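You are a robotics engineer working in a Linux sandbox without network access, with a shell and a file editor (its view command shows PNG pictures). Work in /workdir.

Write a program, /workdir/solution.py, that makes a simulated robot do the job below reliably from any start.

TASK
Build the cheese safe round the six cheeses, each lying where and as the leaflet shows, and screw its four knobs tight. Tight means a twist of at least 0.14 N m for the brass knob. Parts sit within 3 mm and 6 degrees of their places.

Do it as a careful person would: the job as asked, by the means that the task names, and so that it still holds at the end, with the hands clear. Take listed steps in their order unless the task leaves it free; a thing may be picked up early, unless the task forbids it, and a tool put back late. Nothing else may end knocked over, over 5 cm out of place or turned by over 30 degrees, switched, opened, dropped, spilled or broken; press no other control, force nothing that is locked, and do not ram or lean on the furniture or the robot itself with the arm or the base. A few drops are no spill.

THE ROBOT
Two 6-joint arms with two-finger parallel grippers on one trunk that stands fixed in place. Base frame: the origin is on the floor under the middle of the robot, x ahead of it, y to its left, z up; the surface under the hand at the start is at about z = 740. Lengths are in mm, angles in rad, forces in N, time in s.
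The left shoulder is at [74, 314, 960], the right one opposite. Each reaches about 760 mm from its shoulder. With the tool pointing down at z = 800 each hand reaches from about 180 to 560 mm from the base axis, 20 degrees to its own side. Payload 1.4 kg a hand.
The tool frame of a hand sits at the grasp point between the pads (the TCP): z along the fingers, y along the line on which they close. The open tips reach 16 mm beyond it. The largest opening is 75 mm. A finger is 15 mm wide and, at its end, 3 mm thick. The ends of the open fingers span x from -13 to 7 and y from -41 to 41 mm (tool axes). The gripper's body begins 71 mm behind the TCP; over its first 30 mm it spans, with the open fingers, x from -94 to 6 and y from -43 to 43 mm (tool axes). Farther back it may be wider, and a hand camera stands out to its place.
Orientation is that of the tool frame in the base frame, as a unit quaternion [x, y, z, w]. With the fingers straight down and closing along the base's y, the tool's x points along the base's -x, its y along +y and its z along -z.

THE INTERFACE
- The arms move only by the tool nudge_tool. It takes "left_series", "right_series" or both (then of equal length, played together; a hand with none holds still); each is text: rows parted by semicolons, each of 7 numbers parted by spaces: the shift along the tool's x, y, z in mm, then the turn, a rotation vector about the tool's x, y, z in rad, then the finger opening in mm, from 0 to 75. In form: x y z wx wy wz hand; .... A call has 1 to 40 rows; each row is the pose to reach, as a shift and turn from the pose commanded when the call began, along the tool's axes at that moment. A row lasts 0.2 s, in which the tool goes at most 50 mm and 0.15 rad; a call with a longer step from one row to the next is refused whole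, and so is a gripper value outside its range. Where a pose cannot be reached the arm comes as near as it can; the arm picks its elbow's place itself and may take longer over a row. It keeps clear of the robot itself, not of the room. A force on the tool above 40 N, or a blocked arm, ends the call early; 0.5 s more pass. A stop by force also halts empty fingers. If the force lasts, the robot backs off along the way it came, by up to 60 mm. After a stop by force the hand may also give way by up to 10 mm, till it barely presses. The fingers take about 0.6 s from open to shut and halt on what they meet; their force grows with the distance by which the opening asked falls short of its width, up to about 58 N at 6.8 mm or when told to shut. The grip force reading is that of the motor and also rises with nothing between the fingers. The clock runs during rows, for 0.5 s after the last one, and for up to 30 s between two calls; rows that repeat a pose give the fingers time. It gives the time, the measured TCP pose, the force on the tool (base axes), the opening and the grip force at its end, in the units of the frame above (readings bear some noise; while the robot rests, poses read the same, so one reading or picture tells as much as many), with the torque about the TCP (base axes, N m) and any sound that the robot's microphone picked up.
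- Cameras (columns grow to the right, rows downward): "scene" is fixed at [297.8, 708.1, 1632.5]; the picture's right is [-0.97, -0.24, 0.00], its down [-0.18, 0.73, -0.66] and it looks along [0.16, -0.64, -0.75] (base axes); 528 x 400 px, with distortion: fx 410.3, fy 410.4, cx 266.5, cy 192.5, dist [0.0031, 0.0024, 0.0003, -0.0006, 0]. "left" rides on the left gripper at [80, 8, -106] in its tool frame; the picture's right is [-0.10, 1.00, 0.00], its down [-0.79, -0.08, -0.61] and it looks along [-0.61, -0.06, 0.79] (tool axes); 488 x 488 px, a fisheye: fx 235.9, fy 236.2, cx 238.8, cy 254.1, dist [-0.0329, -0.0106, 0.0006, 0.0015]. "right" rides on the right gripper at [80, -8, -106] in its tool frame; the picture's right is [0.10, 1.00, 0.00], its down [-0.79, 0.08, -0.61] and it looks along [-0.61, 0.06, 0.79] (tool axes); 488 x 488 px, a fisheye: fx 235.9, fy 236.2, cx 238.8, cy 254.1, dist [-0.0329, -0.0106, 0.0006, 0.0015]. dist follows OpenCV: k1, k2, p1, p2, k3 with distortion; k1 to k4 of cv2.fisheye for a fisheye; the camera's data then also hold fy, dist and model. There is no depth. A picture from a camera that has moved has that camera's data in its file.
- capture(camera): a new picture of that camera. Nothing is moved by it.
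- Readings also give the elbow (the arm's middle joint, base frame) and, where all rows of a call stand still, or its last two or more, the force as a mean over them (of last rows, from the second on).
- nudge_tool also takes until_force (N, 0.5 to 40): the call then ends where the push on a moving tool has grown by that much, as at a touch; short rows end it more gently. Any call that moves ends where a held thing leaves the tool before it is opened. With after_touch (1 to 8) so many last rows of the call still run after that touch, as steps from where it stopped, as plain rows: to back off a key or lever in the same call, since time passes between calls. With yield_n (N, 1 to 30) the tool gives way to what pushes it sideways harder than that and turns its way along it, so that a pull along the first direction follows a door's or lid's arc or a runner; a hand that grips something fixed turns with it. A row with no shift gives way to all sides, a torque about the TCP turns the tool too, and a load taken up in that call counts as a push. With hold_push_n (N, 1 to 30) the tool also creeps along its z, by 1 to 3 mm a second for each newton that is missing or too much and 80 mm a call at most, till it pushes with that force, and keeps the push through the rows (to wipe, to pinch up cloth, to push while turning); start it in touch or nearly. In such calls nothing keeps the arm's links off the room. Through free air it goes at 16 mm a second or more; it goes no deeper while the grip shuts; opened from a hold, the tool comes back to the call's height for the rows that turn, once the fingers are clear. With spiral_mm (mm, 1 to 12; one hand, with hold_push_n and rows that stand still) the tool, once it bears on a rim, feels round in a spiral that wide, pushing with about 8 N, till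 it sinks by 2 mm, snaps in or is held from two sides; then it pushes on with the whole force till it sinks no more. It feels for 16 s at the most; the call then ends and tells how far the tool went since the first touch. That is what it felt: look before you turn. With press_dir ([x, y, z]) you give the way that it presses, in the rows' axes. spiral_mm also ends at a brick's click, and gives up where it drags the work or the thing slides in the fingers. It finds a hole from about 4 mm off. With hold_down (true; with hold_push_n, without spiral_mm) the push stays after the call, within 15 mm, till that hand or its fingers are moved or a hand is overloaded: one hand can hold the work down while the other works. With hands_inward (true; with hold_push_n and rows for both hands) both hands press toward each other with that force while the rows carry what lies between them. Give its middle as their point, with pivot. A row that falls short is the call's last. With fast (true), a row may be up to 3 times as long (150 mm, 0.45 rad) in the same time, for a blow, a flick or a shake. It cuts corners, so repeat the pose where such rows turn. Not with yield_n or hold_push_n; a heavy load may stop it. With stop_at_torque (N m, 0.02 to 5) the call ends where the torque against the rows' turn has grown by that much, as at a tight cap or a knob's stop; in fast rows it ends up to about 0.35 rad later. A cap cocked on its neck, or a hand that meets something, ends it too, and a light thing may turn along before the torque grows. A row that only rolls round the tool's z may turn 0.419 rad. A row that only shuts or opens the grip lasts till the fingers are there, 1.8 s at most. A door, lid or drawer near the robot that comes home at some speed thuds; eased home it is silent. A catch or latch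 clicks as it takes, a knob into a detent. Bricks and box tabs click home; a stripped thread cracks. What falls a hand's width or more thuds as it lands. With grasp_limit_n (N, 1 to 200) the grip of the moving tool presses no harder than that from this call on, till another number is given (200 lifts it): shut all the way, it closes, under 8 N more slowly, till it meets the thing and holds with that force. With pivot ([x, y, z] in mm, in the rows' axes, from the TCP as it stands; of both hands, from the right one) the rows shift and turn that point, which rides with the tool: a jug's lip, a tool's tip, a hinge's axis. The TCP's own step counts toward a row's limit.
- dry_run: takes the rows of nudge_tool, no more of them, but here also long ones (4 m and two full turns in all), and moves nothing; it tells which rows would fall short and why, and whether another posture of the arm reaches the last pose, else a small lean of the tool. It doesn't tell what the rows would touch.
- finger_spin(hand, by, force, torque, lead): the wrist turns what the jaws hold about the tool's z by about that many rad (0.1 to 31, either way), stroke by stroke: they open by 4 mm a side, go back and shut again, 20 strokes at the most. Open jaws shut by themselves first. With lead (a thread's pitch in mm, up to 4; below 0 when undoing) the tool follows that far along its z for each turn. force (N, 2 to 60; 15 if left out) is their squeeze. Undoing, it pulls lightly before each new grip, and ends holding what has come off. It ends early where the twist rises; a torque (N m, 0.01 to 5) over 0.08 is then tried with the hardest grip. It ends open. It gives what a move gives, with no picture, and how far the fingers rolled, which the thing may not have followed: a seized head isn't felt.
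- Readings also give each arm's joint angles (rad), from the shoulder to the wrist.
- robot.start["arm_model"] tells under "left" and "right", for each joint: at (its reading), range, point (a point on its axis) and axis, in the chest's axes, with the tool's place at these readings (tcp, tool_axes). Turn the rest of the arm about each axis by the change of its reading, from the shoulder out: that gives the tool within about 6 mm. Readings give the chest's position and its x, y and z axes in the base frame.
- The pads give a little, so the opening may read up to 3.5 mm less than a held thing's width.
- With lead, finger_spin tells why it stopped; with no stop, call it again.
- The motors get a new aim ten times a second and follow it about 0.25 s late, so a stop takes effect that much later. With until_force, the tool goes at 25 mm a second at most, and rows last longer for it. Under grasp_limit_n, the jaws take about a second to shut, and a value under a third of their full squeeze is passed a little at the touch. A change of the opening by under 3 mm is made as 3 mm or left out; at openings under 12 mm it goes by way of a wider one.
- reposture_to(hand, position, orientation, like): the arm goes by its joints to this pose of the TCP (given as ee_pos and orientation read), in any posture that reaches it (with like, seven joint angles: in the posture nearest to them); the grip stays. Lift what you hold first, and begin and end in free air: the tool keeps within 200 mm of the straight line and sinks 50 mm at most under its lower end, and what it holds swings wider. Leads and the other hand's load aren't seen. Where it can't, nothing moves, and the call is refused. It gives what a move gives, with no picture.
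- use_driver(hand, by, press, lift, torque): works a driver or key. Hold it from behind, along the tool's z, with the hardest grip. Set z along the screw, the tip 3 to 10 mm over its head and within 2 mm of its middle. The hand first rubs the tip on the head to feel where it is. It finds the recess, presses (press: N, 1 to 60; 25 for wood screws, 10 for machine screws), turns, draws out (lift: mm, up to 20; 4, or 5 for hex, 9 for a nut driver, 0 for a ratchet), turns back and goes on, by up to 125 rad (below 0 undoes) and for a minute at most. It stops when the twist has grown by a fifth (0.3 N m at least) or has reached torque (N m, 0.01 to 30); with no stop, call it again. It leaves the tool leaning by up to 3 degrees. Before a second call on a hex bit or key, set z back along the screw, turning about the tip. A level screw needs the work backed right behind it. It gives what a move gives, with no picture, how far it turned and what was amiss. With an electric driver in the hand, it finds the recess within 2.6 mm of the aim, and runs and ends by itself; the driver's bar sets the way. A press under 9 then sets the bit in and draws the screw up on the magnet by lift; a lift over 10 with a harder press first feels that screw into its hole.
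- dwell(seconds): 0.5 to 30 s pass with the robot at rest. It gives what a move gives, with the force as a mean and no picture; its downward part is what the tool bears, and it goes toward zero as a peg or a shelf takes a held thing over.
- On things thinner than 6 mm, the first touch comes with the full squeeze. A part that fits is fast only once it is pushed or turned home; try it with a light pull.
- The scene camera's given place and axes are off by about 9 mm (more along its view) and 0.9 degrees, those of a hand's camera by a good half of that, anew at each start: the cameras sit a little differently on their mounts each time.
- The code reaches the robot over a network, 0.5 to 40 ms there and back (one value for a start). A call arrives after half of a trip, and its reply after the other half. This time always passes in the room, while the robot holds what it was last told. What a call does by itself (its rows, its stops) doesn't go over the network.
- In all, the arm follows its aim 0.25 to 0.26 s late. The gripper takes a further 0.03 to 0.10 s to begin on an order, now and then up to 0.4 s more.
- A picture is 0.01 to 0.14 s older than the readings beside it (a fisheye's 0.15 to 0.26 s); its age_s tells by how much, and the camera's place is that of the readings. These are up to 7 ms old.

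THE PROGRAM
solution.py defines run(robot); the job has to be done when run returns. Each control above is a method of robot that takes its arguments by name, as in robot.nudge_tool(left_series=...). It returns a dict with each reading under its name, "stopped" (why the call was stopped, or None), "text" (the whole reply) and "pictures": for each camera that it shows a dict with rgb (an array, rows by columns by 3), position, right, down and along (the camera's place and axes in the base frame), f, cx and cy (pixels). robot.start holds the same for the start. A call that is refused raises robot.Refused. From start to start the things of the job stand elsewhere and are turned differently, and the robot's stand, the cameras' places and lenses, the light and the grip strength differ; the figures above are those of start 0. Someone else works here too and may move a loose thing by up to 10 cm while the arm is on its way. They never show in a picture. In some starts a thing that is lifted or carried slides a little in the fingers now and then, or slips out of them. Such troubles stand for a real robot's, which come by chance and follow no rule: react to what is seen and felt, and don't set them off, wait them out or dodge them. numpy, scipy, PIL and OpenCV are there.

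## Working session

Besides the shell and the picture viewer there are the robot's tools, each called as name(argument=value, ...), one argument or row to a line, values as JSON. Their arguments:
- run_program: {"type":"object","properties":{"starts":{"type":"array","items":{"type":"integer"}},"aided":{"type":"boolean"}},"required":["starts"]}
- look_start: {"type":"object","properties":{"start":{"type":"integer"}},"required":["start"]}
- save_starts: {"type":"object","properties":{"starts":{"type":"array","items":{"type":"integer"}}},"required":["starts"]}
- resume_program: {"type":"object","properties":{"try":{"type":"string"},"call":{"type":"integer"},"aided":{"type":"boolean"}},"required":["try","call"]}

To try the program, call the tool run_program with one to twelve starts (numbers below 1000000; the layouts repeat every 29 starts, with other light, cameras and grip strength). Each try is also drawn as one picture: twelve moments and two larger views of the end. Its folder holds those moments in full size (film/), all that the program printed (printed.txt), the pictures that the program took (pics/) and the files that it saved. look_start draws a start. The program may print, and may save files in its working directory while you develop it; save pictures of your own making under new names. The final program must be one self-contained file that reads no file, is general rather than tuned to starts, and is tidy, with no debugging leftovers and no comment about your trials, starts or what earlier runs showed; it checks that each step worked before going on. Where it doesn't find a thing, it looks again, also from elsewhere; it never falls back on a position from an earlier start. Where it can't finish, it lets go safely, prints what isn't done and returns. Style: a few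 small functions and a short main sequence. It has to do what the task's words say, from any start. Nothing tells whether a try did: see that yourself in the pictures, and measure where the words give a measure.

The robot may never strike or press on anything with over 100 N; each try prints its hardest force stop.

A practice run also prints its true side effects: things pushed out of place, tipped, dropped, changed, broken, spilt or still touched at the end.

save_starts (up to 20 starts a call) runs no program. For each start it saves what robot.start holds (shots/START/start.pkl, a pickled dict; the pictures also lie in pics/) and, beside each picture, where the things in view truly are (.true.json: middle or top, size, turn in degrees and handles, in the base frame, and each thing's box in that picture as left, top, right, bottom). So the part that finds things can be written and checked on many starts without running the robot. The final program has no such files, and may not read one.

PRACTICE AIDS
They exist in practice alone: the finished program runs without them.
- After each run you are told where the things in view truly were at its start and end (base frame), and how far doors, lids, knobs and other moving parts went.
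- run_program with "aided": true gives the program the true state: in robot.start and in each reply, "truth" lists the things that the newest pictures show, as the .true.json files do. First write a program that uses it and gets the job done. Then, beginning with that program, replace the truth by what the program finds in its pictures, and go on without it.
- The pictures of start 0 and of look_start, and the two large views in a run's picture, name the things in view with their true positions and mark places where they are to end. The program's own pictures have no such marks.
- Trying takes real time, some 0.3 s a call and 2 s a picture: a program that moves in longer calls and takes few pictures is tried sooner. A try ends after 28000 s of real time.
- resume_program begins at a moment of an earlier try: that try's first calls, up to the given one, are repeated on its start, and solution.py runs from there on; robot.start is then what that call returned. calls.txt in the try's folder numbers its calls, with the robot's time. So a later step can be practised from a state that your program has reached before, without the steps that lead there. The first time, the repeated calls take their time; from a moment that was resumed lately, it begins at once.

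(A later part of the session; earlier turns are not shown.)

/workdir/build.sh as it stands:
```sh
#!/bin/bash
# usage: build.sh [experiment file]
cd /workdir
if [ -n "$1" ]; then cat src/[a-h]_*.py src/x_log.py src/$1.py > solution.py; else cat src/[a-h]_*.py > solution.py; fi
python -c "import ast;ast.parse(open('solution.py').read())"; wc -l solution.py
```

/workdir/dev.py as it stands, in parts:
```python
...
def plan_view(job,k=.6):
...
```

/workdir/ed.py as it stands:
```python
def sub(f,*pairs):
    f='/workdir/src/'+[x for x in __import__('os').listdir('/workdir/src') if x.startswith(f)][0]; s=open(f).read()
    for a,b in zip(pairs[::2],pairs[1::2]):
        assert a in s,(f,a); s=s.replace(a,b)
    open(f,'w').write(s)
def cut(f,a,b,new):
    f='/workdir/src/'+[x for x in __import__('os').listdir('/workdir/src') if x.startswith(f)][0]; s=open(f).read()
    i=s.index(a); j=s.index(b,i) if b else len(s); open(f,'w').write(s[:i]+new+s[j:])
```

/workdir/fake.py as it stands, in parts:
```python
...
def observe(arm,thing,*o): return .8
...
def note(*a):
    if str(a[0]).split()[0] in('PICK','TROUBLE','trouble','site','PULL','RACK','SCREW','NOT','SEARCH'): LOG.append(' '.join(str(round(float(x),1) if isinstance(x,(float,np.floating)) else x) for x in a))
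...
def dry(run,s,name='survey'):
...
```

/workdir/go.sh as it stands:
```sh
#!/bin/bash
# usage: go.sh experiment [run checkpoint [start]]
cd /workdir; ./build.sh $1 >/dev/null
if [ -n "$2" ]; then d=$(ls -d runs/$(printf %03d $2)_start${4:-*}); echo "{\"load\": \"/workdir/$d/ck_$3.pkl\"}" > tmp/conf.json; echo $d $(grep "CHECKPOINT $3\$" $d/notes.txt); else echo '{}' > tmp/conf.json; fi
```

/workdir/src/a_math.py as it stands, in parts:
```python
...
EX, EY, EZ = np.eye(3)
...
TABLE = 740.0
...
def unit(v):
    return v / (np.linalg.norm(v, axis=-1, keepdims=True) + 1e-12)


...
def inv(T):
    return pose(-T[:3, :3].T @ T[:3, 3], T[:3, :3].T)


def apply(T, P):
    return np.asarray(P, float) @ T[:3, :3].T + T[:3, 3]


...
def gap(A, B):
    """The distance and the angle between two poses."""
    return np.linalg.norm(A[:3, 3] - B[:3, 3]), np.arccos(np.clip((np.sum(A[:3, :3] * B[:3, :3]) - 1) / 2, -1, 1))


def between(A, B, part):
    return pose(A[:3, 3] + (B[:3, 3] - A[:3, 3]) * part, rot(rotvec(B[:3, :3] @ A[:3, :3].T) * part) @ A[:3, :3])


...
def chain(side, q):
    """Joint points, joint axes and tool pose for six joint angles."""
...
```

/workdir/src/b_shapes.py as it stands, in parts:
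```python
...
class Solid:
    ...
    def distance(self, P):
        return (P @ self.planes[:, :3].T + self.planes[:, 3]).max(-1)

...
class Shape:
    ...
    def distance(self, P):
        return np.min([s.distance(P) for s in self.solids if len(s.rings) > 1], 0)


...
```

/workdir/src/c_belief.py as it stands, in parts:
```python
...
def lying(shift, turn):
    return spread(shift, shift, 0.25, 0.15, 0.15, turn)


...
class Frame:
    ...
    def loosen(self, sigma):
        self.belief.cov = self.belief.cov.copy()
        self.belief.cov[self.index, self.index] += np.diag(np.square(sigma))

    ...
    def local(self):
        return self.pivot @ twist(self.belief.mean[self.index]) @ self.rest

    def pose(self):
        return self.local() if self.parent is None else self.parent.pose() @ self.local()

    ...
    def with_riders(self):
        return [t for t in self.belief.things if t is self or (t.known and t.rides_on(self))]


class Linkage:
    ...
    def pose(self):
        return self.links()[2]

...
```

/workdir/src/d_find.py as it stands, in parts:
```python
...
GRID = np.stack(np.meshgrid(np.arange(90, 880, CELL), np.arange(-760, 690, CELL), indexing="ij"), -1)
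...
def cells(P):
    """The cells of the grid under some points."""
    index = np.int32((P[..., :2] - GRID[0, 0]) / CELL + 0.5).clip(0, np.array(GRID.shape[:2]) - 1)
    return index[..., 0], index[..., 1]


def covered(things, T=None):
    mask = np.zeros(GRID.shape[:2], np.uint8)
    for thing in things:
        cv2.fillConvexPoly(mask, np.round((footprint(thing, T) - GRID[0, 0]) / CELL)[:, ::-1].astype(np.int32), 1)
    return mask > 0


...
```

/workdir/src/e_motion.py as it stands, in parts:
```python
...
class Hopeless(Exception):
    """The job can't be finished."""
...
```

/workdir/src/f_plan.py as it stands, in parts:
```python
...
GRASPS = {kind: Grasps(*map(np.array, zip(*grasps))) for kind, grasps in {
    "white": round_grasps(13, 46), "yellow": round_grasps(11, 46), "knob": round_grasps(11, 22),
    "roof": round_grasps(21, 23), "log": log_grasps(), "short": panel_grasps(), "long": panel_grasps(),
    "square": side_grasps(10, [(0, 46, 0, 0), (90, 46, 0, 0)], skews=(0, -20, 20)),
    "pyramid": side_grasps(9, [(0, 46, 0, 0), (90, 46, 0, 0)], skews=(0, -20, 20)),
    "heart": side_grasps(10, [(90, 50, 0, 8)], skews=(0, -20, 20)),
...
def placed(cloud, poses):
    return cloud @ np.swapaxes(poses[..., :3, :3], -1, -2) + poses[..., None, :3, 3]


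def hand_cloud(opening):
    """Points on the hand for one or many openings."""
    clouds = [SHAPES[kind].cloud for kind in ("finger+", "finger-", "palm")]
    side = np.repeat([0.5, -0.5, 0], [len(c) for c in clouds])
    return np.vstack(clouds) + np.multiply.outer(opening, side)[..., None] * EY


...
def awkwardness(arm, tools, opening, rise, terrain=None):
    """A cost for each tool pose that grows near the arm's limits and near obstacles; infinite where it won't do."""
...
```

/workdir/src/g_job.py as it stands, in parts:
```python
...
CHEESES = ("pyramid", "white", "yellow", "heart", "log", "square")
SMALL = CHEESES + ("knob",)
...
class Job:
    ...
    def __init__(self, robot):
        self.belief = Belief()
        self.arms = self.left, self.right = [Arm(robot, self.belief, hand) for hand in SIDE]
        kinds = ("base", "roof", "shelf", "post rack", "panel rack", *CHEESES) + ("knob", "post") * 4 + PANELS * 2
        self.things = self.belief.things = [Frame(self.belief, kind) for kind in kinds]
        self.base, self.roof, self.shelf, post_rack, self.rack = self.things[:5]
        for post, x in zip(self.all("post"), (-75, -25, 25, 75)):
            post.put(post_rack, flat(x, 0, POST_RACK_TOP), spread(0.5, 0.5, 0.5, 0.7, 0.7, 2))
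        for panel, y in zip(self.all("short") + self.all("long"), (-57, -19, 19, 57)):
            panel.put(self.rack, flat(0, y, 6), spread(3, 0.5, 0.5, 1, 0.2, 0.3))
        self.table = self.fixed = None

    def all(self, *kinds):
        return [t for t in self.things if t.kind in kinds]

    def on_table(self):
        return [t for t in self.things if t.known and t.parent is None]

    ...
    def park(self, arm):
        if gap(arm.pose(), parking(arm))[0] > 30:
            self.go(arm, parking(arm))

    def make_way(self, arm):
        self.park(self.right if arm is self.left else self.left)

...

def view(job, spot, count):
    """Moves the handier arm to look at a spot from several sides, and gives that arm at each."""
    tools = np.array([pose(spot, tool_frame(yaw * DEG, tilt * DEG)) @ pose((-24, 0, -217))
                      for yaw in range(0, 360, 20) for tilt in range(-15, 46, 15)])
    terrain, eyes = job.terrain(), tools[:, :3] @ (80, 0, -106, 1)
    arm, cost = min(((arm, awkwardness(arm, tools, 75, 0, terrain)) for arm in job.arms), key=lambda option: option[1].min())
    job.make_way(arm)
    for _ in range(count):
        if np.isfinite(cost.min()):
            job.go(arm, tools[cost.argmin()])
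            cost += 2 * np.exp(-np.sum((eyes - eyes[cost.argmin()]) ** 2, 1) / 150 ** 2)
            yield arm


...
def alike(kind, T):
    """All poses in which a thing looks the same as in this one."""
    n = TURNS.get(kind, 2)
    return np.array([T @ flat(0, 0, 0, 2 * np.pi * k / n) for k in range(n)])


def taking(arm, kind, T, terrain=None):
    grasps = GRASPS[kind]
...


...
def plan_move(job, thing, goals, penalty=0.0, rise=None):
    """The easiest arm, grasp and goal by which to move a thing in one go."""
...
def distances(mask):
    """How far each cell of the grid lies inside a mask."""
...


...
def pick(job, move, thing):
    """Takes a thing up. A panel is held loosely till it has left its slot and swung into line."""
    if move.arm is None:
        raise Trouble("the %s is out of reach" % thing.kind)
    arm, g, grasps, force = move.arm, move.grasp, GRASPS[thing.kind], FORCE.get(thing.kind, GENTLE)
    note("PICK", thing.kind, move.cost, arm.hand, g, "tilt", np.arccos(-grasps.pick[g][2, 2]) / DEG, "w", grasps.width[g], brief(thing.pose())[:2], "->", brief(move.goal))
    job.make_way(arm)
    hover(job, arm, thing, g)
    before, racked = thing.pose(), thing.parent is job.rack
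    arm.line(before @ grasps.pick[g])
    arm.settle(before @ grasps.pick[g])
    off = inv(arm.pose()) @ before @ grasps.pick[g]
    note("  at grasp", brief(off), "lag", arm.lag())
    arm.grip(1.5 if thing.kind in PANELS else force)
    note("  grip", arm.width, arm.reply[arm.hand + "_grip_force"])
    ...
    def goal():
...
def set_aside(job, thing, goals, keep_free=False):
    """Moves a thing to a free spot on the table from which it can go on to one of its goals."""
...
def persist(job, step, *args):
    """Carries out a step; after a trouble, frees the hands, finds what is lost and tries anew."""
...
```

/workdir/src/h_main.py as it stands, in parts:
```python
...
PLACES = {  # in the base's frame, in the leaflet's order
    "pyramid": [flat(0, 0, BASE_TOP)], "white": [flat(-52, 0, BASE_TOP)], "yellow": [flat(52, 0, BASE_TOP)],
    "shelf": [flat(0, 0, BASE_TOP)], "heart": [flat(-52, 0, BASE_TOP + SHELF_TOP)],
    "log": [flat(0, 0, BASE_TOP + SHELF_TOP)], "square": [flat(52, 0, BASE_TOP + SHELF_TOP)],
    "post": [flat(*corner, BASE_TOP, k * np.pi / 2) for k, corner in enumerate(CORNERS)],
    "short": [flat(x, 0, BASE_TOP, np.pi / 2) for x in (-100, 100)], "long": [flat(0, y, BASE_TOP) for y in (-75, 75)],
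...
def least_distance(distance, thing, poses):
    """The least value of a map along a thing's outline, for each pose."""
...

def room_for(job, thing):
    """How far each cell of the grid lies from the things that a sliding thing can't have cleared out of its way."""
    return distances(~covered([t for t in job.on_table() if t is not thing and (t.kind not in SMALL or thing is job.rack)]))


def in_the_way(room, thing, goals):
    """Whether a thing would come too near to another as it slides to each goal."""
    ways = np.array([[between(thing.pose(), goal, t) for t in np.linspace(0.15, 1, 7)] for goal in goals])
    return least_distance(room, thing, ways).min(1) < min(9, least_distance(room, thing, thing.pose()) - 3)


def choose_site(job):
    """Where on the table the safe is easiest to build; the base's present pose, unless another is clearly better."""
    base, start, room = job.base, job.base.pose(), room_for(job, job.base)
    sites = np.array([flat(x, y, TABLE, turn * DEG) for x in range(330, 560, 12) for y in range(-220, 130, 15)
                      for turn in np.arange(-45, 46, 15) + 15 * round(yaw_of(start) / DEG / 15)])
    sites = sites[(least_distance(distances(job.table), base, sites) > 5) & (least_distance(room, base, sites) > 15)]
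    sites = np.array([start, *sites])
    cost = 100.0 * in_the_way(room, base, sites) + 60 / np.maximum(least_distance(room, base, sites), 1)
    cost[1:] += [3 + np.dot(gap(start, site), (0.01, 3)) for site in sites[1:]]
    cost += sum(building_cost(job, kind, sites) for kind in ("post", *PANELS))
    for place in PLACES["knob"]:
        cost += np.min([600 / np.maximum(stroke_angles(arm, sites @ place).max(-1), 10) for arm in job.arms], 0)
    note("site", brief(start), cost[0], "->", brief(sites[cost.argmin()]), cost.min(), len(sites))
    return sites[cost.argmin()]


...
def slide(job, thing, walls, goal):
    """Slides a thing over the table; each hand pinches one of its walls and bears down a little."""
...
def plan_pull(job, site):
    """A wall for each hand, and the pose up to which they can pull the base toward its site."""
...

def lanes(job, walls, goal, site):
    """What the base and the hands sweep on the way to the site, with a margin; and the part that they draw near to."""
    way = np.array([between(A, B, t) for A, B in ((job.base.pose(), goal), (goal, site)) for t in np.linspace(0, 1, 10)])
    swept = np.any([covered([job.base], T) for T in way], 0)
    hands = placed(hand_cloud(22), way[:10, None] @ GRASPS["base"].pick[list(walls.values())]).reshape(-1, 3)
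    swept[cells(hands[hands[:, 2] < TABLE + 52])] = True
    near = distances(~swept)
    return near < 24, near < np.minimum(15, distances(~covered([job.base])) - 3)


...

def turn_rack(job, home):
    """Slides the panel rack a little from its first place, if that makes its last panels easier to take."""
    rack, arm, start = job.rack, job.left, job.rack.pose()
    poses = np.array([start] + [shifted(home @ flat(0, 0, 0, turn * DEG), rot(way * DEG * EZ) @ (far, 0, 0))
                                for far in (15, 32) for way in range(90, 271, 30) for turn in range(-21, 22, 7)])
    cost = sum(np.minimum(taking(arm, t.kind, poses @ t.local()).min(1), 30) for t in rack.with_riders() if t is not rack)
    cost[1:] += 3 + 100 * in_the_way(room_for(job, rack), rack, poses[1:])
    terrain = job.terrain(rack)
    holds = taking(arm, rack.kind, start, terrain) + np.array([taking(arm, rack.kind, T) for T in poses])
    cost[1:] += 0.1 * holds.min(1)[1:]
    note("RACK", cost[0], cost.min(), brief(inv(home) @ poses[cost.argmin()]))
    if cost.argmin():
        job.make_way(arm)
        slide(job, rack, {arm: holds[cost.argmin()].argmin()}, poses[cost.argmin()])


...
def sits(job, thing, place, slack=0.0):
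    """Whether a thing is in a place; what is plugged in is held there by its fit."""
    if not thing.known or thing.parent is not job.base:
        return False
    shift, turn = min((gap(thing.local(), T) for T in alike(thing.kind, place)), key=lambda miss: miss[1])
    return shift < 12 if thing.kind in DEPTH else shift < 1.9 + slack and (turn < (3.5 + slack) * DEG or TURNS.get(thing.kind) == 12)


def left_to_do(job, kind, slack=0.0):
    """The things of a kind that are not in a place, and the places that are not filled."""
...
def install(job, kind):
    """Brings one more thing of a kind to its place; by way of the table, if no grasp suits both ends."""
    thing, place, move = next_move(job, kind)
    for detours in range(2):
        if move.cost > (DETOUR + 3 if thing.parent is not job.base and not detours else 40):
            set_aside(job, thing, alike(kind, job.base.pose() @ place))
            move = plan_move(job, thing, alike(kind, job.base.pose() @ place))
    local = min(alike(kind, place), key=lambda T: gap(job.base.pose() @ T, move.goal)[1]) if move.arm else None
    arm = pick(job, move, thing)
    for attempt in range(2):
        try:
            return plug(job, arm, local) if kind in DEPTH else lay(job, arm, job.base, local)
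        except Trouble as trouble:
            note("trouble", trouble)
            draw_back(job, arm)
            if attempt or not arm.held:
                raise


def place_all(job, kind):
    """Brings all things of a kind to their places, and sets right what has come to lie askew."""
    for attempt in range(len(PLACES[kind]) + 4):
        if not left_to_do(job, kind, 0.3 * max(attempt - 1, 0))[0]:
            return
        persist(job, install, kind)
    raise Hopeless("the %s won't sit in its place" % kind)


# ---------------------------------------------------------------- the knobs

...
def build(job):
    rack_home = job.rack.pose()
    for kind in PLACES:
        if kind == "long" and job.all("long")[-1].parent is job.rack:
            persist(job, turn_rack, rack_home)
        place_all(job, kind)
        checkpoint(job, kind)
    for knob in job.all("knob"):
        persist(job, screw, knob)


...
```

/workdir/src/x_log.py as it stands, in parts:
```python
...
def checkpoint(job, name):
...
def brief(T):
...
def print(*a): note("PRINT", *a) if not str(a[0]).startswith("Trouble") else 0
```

View /workdir/tmp/m.png

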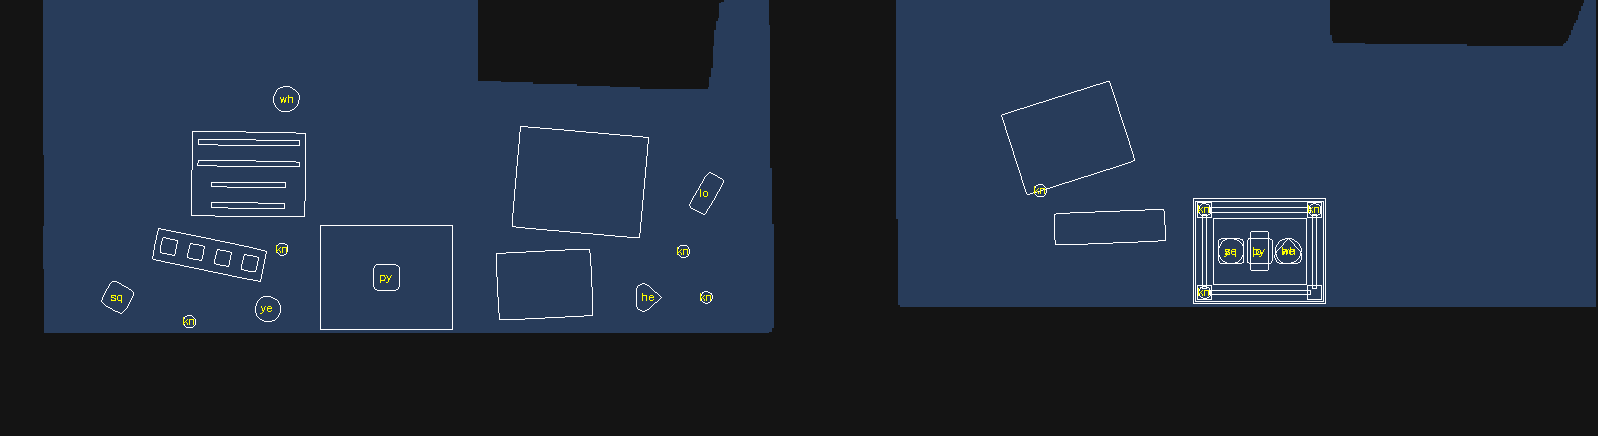

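```bash
cd /workdir && export OMP_NUM_THREADS=1 && cat > z.py <<'E'
from ed import *
sub('g_','''def view(job, spot, count):''','''def view(job, spot, count, far=217):''','@ pose((-24, 0, -217))','@ pose((-24, 0, -far))',
'''    arm, cost = min(((arm, awkwardness(arm, tools, 75, 0, terrain)) for arm in job.arms), key=lambda option: option[1].min())
''','''    slant = np.linalg.norm(unit(eyes - spot)[:, :2], axis=1)
    arm, cost = min(((arm, awkwardness(arm, tools, 75, 0, terrain) + 2 * slant) for arm in job.arms), key=lambda option: option[1].min())
''','self.table = self.fixed = None','self.table = self.fixed = self.site = None')
cut('h_','def room_for(','def choose_site(','''def room_for(job, thing):
    """How far each cell of the grid lies from the large things round a thing that is to slide."""
    return distances(~covered([t for t in job.on_table() if t is not thing and t.kind not in SMALL]))


def in_the_way(room, thing, goals):
    """Whether a thing would come too near to another as it slides to each goal."""
    ways = np.array([[between(thing.pose(), goal, t) for t in np.linspace(0.15, 1, 7)] for goal in goals])
    return least_distance(room, thing, ways).min(1) < np.clip(least_distance(room, thing, thing.pose()) - 3, 2, 9)


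''')
cut('h_','def lanes(','def turn_rack(','''def lanes(job, thing, walls, goals):
    """What a sliding thing and the hands on it sweep, with a margin; and the part of that which they draw near to."""
    way = np.array([between(A, B, t) for A, B in zip([thing.pose(), *goals], goals) for t in np.linspace(0, 1, 10)])
    swept = np.any([covered([thing], T) for T in way], 0)
    hands = placed(hand_cloud(22), way[:10, None] @ GRASPS[thing.kind].pick[list(walls.values())]).reshape(-1, 3)
    swept[cells(hands[hands[:, 2] < TABLE + 52])] = True
    near = distances(~swept)
    return near < 24, near < np.minimum(15, distances(~covered([thing])) - 3)


def goals_of(job, kind):
    return np.concatenate([alike(kind, job.site @ place) for place in PLACES[kind]])


def make_room(job, thing):
    """Sets neighbours of a thing aside, if they leave the hands no way to it."""
    def far(other):
        return other.shape.distance(apply(inv(other.pose()), thing.pose()[None, :3, 3]))[0]
    near = sorted((t for t in job.all(*PLACES) if t is not thing and t.parent is not job.base), key=far)[:5]
    for blockers in itertools.chain(*(itertools.combinations(near, n) for n in range(4))):
        terrain = job.terrain(thing, *blockers)
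        if any(np.isfinite(taking(arm, thing.kind, thing.pose(), terrain)).any() for arm in job.arms):
            for other in blockers:
                set_aside(job, other, goals_of(job, other.kind), np.linalg.norm(GRID - thing.pose()[:2, 3], axis=2) < 200)
            return


def clear_away(job, thing, lane, way):
    if thing.parent is None and (covered([thing]) & way).any():
        make_room(job, thing)
        set_aside(job, thing, goals_of(job, thing.kind), lane)


def clear_and_slide(job, thing, walls, *goals):
    """Clears the small things from the way through all the goals, and slides a thing to the first."""
    for small in sorted(job.all(*SMALL), key=lambda t: t.pose()[0, 3]):
        persist(job, clear_away, small, *lanes(job, thing, walls, goals))
    checkpoint(job, "cleared")
    for arm in job.arms:
        job.park(arm)
    slide(job, thing, walls, goals[0])


def pull_base(job):
    """Pulls the base toward where the arms reach all round it; tells whether it was there already."""
    job.site = choose_site(job)
    if gap(job.site, job.base.pose())[0] == 0:
        return True
    clear_and_slide(job, job.base, *plan_pull(job, job.site), job.site)
    return False


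''')
sub('h_','cost[1:] += [3 + np.dot','cost[1:] += [4 + np.dot','''        job.make_way(arm)
        slide(job, rack, {arm''','''        clear_and_slide(job, rack, {arm''','terrain = job.terrain(rack)','terrain = job.terrain(rack, *job.all(*SMALL))',
'''    for detours in range(2):
        if move.cost''','''    if move.arm is None:
        make_room(job, thing)
        move = plan_move(job, thing, alike(kind, job.base.pose() @ place))
    for detours in range(2):
        if move.cost''')
cut('h_','def place_all(','# ---------------------------------------------------------------- the knobs','''def inspect(job, kinds):
    """Measures from above, from two sides, where the things of these kinds lie."""
    for thing in job.all(*kinds):
        thing.loosen(lying(1.5, 2))
    for arm in view(job, apply(job.base.pose(), PLACES[kinds[0]][0][2, 3] * EZ), 2, 150):
        observe(arm, *job.base.with_riders())
    note("  inspected", *[(t.kind, brief(t.local())[[0, 1, 5]]) for t in job.all(*kinds)])


def place_all(job, kinds):
    """Brings all things of these kinds to their places, and sets right what has come to lie askew."""
    count = len(job.all(*kinds))
    for moves in range(count + 7):
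        def undone():
            return [kind for kind in kinds if left_to_do(job, kind, 0.25 * max(moves - count - 1, 0))[0]]
        if not undone() and kinds[0] in CHEESES:
            persist(job, inspect, kinds)
        if not undone():
            return
        persist(job, install, undone()[0])
    raise Hopeless("the %s won't sit in its place" % undone()[0])


''')
sub('h_','''    for kind in PLACES:
        if kind == "long" and job.all("long")[-1].parent is job.rack:
            persist(job, turn_rack, rack_home)
        place_all(job, kind)
        checkpoint(job, kind)
''','''    for kinds in (CHEESES[:3], ["shelf"], CHEESES[3:], ["post"], ["short"], ["long"], ["roof"], ["knob"]):
        if "long" in kinds and any(panel.parent is job.rack for panel in job.all("long")):
            persist(job, turn_rack, rack_home)
        place_all(job, kinds)
        checkpoint(job, kinds[-1])
''','shift < 1.9 + slack','shift < 1.7 + slack')
sub('x2.','''    try:
''','''    job.site = job.base.pose()
    try:
''')
E
python z.py; cat > z.py <<'E'
import fake
from fake import *
ims=[]
for s in (10,23):
    job=dry(33,s); ims.append(plan_view(job,.55))
    print([l[5:100] for l in LOG if l.startswith('PICK') and ('long' in l or 'white' in l)])
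E
python z.py 2>&1 | tail -12 | cut -c1-1020
```

```text
10 ok picks 29 sim 1504 cpu 33 ['site [671.9 -27.8 740.1  -0.1  -0.   82.4] 430.6 -> [378. -10. 740.   0.   0.  90.] 30.9 407', 'PULL 4 (np.int64(92), np.int64(124)) 4.9', 'site [436.8 -13.6 740.    0.    0.   88.5] 31.9 -> [378. -10. 740.   0.   0.  90.] 28.2 440', 'PULL 5 (np.int64(60), np.int64(28)) 1.1', 'site [378. -10. 740.   0.   0.  90.] 23.5 -> [378. -10. 740.   0.   0.  90.] 23.5 440'] ['1.4 1.4 [0. 0. 0. 0. 0. 0.]', ' left 220 10.0', ' left 230 0.0', ' right 210 10.0', ' right 230 0.0'] []
['long 8.6 left 48 tilt 33.2 w 13.1 [622.8 240.3] -> [573. 479. 740.   0.   0.   0.]', 'white 14.1 left 27 tilt 50.0 w 46.0 [702.6 172.1] -> [552. -67. 740.  -0.  -0. -90.]', 'white 1.7 right 165 tilt 30.0 w 46.0 [552. -67.] -> [378. -62. 764.   0.   0. -30.]', 'long 2.0 left 54 tilt 40.0 w 8.0 [573. 479.] -> [453. -10. 764.  -0.  -0. -90.]', 'long 2.6 left 39 tilt 24.8 w 13.1 [584.6 240.4] -> [303. -10. 764.  -0.  -0. -90.]']
23 ok picks 29 sim 1469 cpu 33 ['site [ 658.8 -107.9  740.1   -0.    -0.    83.6] 454.9 -> [ 426. -145.  740.    0.    0.   90.] 54.1 459', 'PULL tow 1 100 41.2', 'site [ 625.3 -137.9  740.     0.     0.    83.6] 354.8 -> [ 426. -145.  740.    0.    0.   90.] 53.8 459', 'PULL 5 (np.int64(92), np.int64(100)) 3.0', 'site [ 426. -145.  740.    0.    0.   90.] 47.4 -> [ 426. -145.  740.    0.    0.   90.] 47.4 459'] ['34.2 7.3 [ -1.9 -31.9   0.    0.    0.   21. ]', ' right 210 10.0', ' right 220 0.0', ' right 230 0.0', ' right 140 30.0'] []
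['white 4.2 right 214 tilt 20.0 w 46.0 [ 452.4 -209. ] -> [ 468. -382.  740.    0.    0.    0.]', 'white 1.5 right 174 tilt 20.0 w 46.0 [ 468. -382.] -> [ 426. -197.  764.    0.    0.  150.]', 'long 3.1 left 55 tilt 40.3 w 9.6 [632.6 184.9] -> [ 351. -145.  764.   -0.   -0.  -90.]', 'long 11.9 left 66 tilt 51.6 w 13.1 [667.  200.5] -> [636. -46. 740.   0.   0. -30.]', 'long 4.2 right 66 tilt 51.6 w 13.1 [636. -46.] -> [ 501. -145.  764.    0.    0.   90.]']
```

```bash
cd /workdir && ./go.sh x2 && cat > rep.sh <<'E'
#!/bin/bash
# usage: rep.sh run  -> short report of each start
for d in /workdir/runs/$(printf %03d $1)_start${2:-*}; do echo "== $(basename $d): picks $(grep -c PICK $d/notes.txt) pecks $(grep -c '  try' $d/notes.txt) $(grep 'real time' $d/notes.txt | cut -c1-60)"; grep -E "TROUBLE|trouble|!!|DONE|MISSING \[.+\]|Traceback|Error|SEARCH|PRINT" $d/notes.txt | cut -c1-${W:-150} | head -${N:-14}; done
E
chmod +x rep.sh
```

```text
(no output)
```

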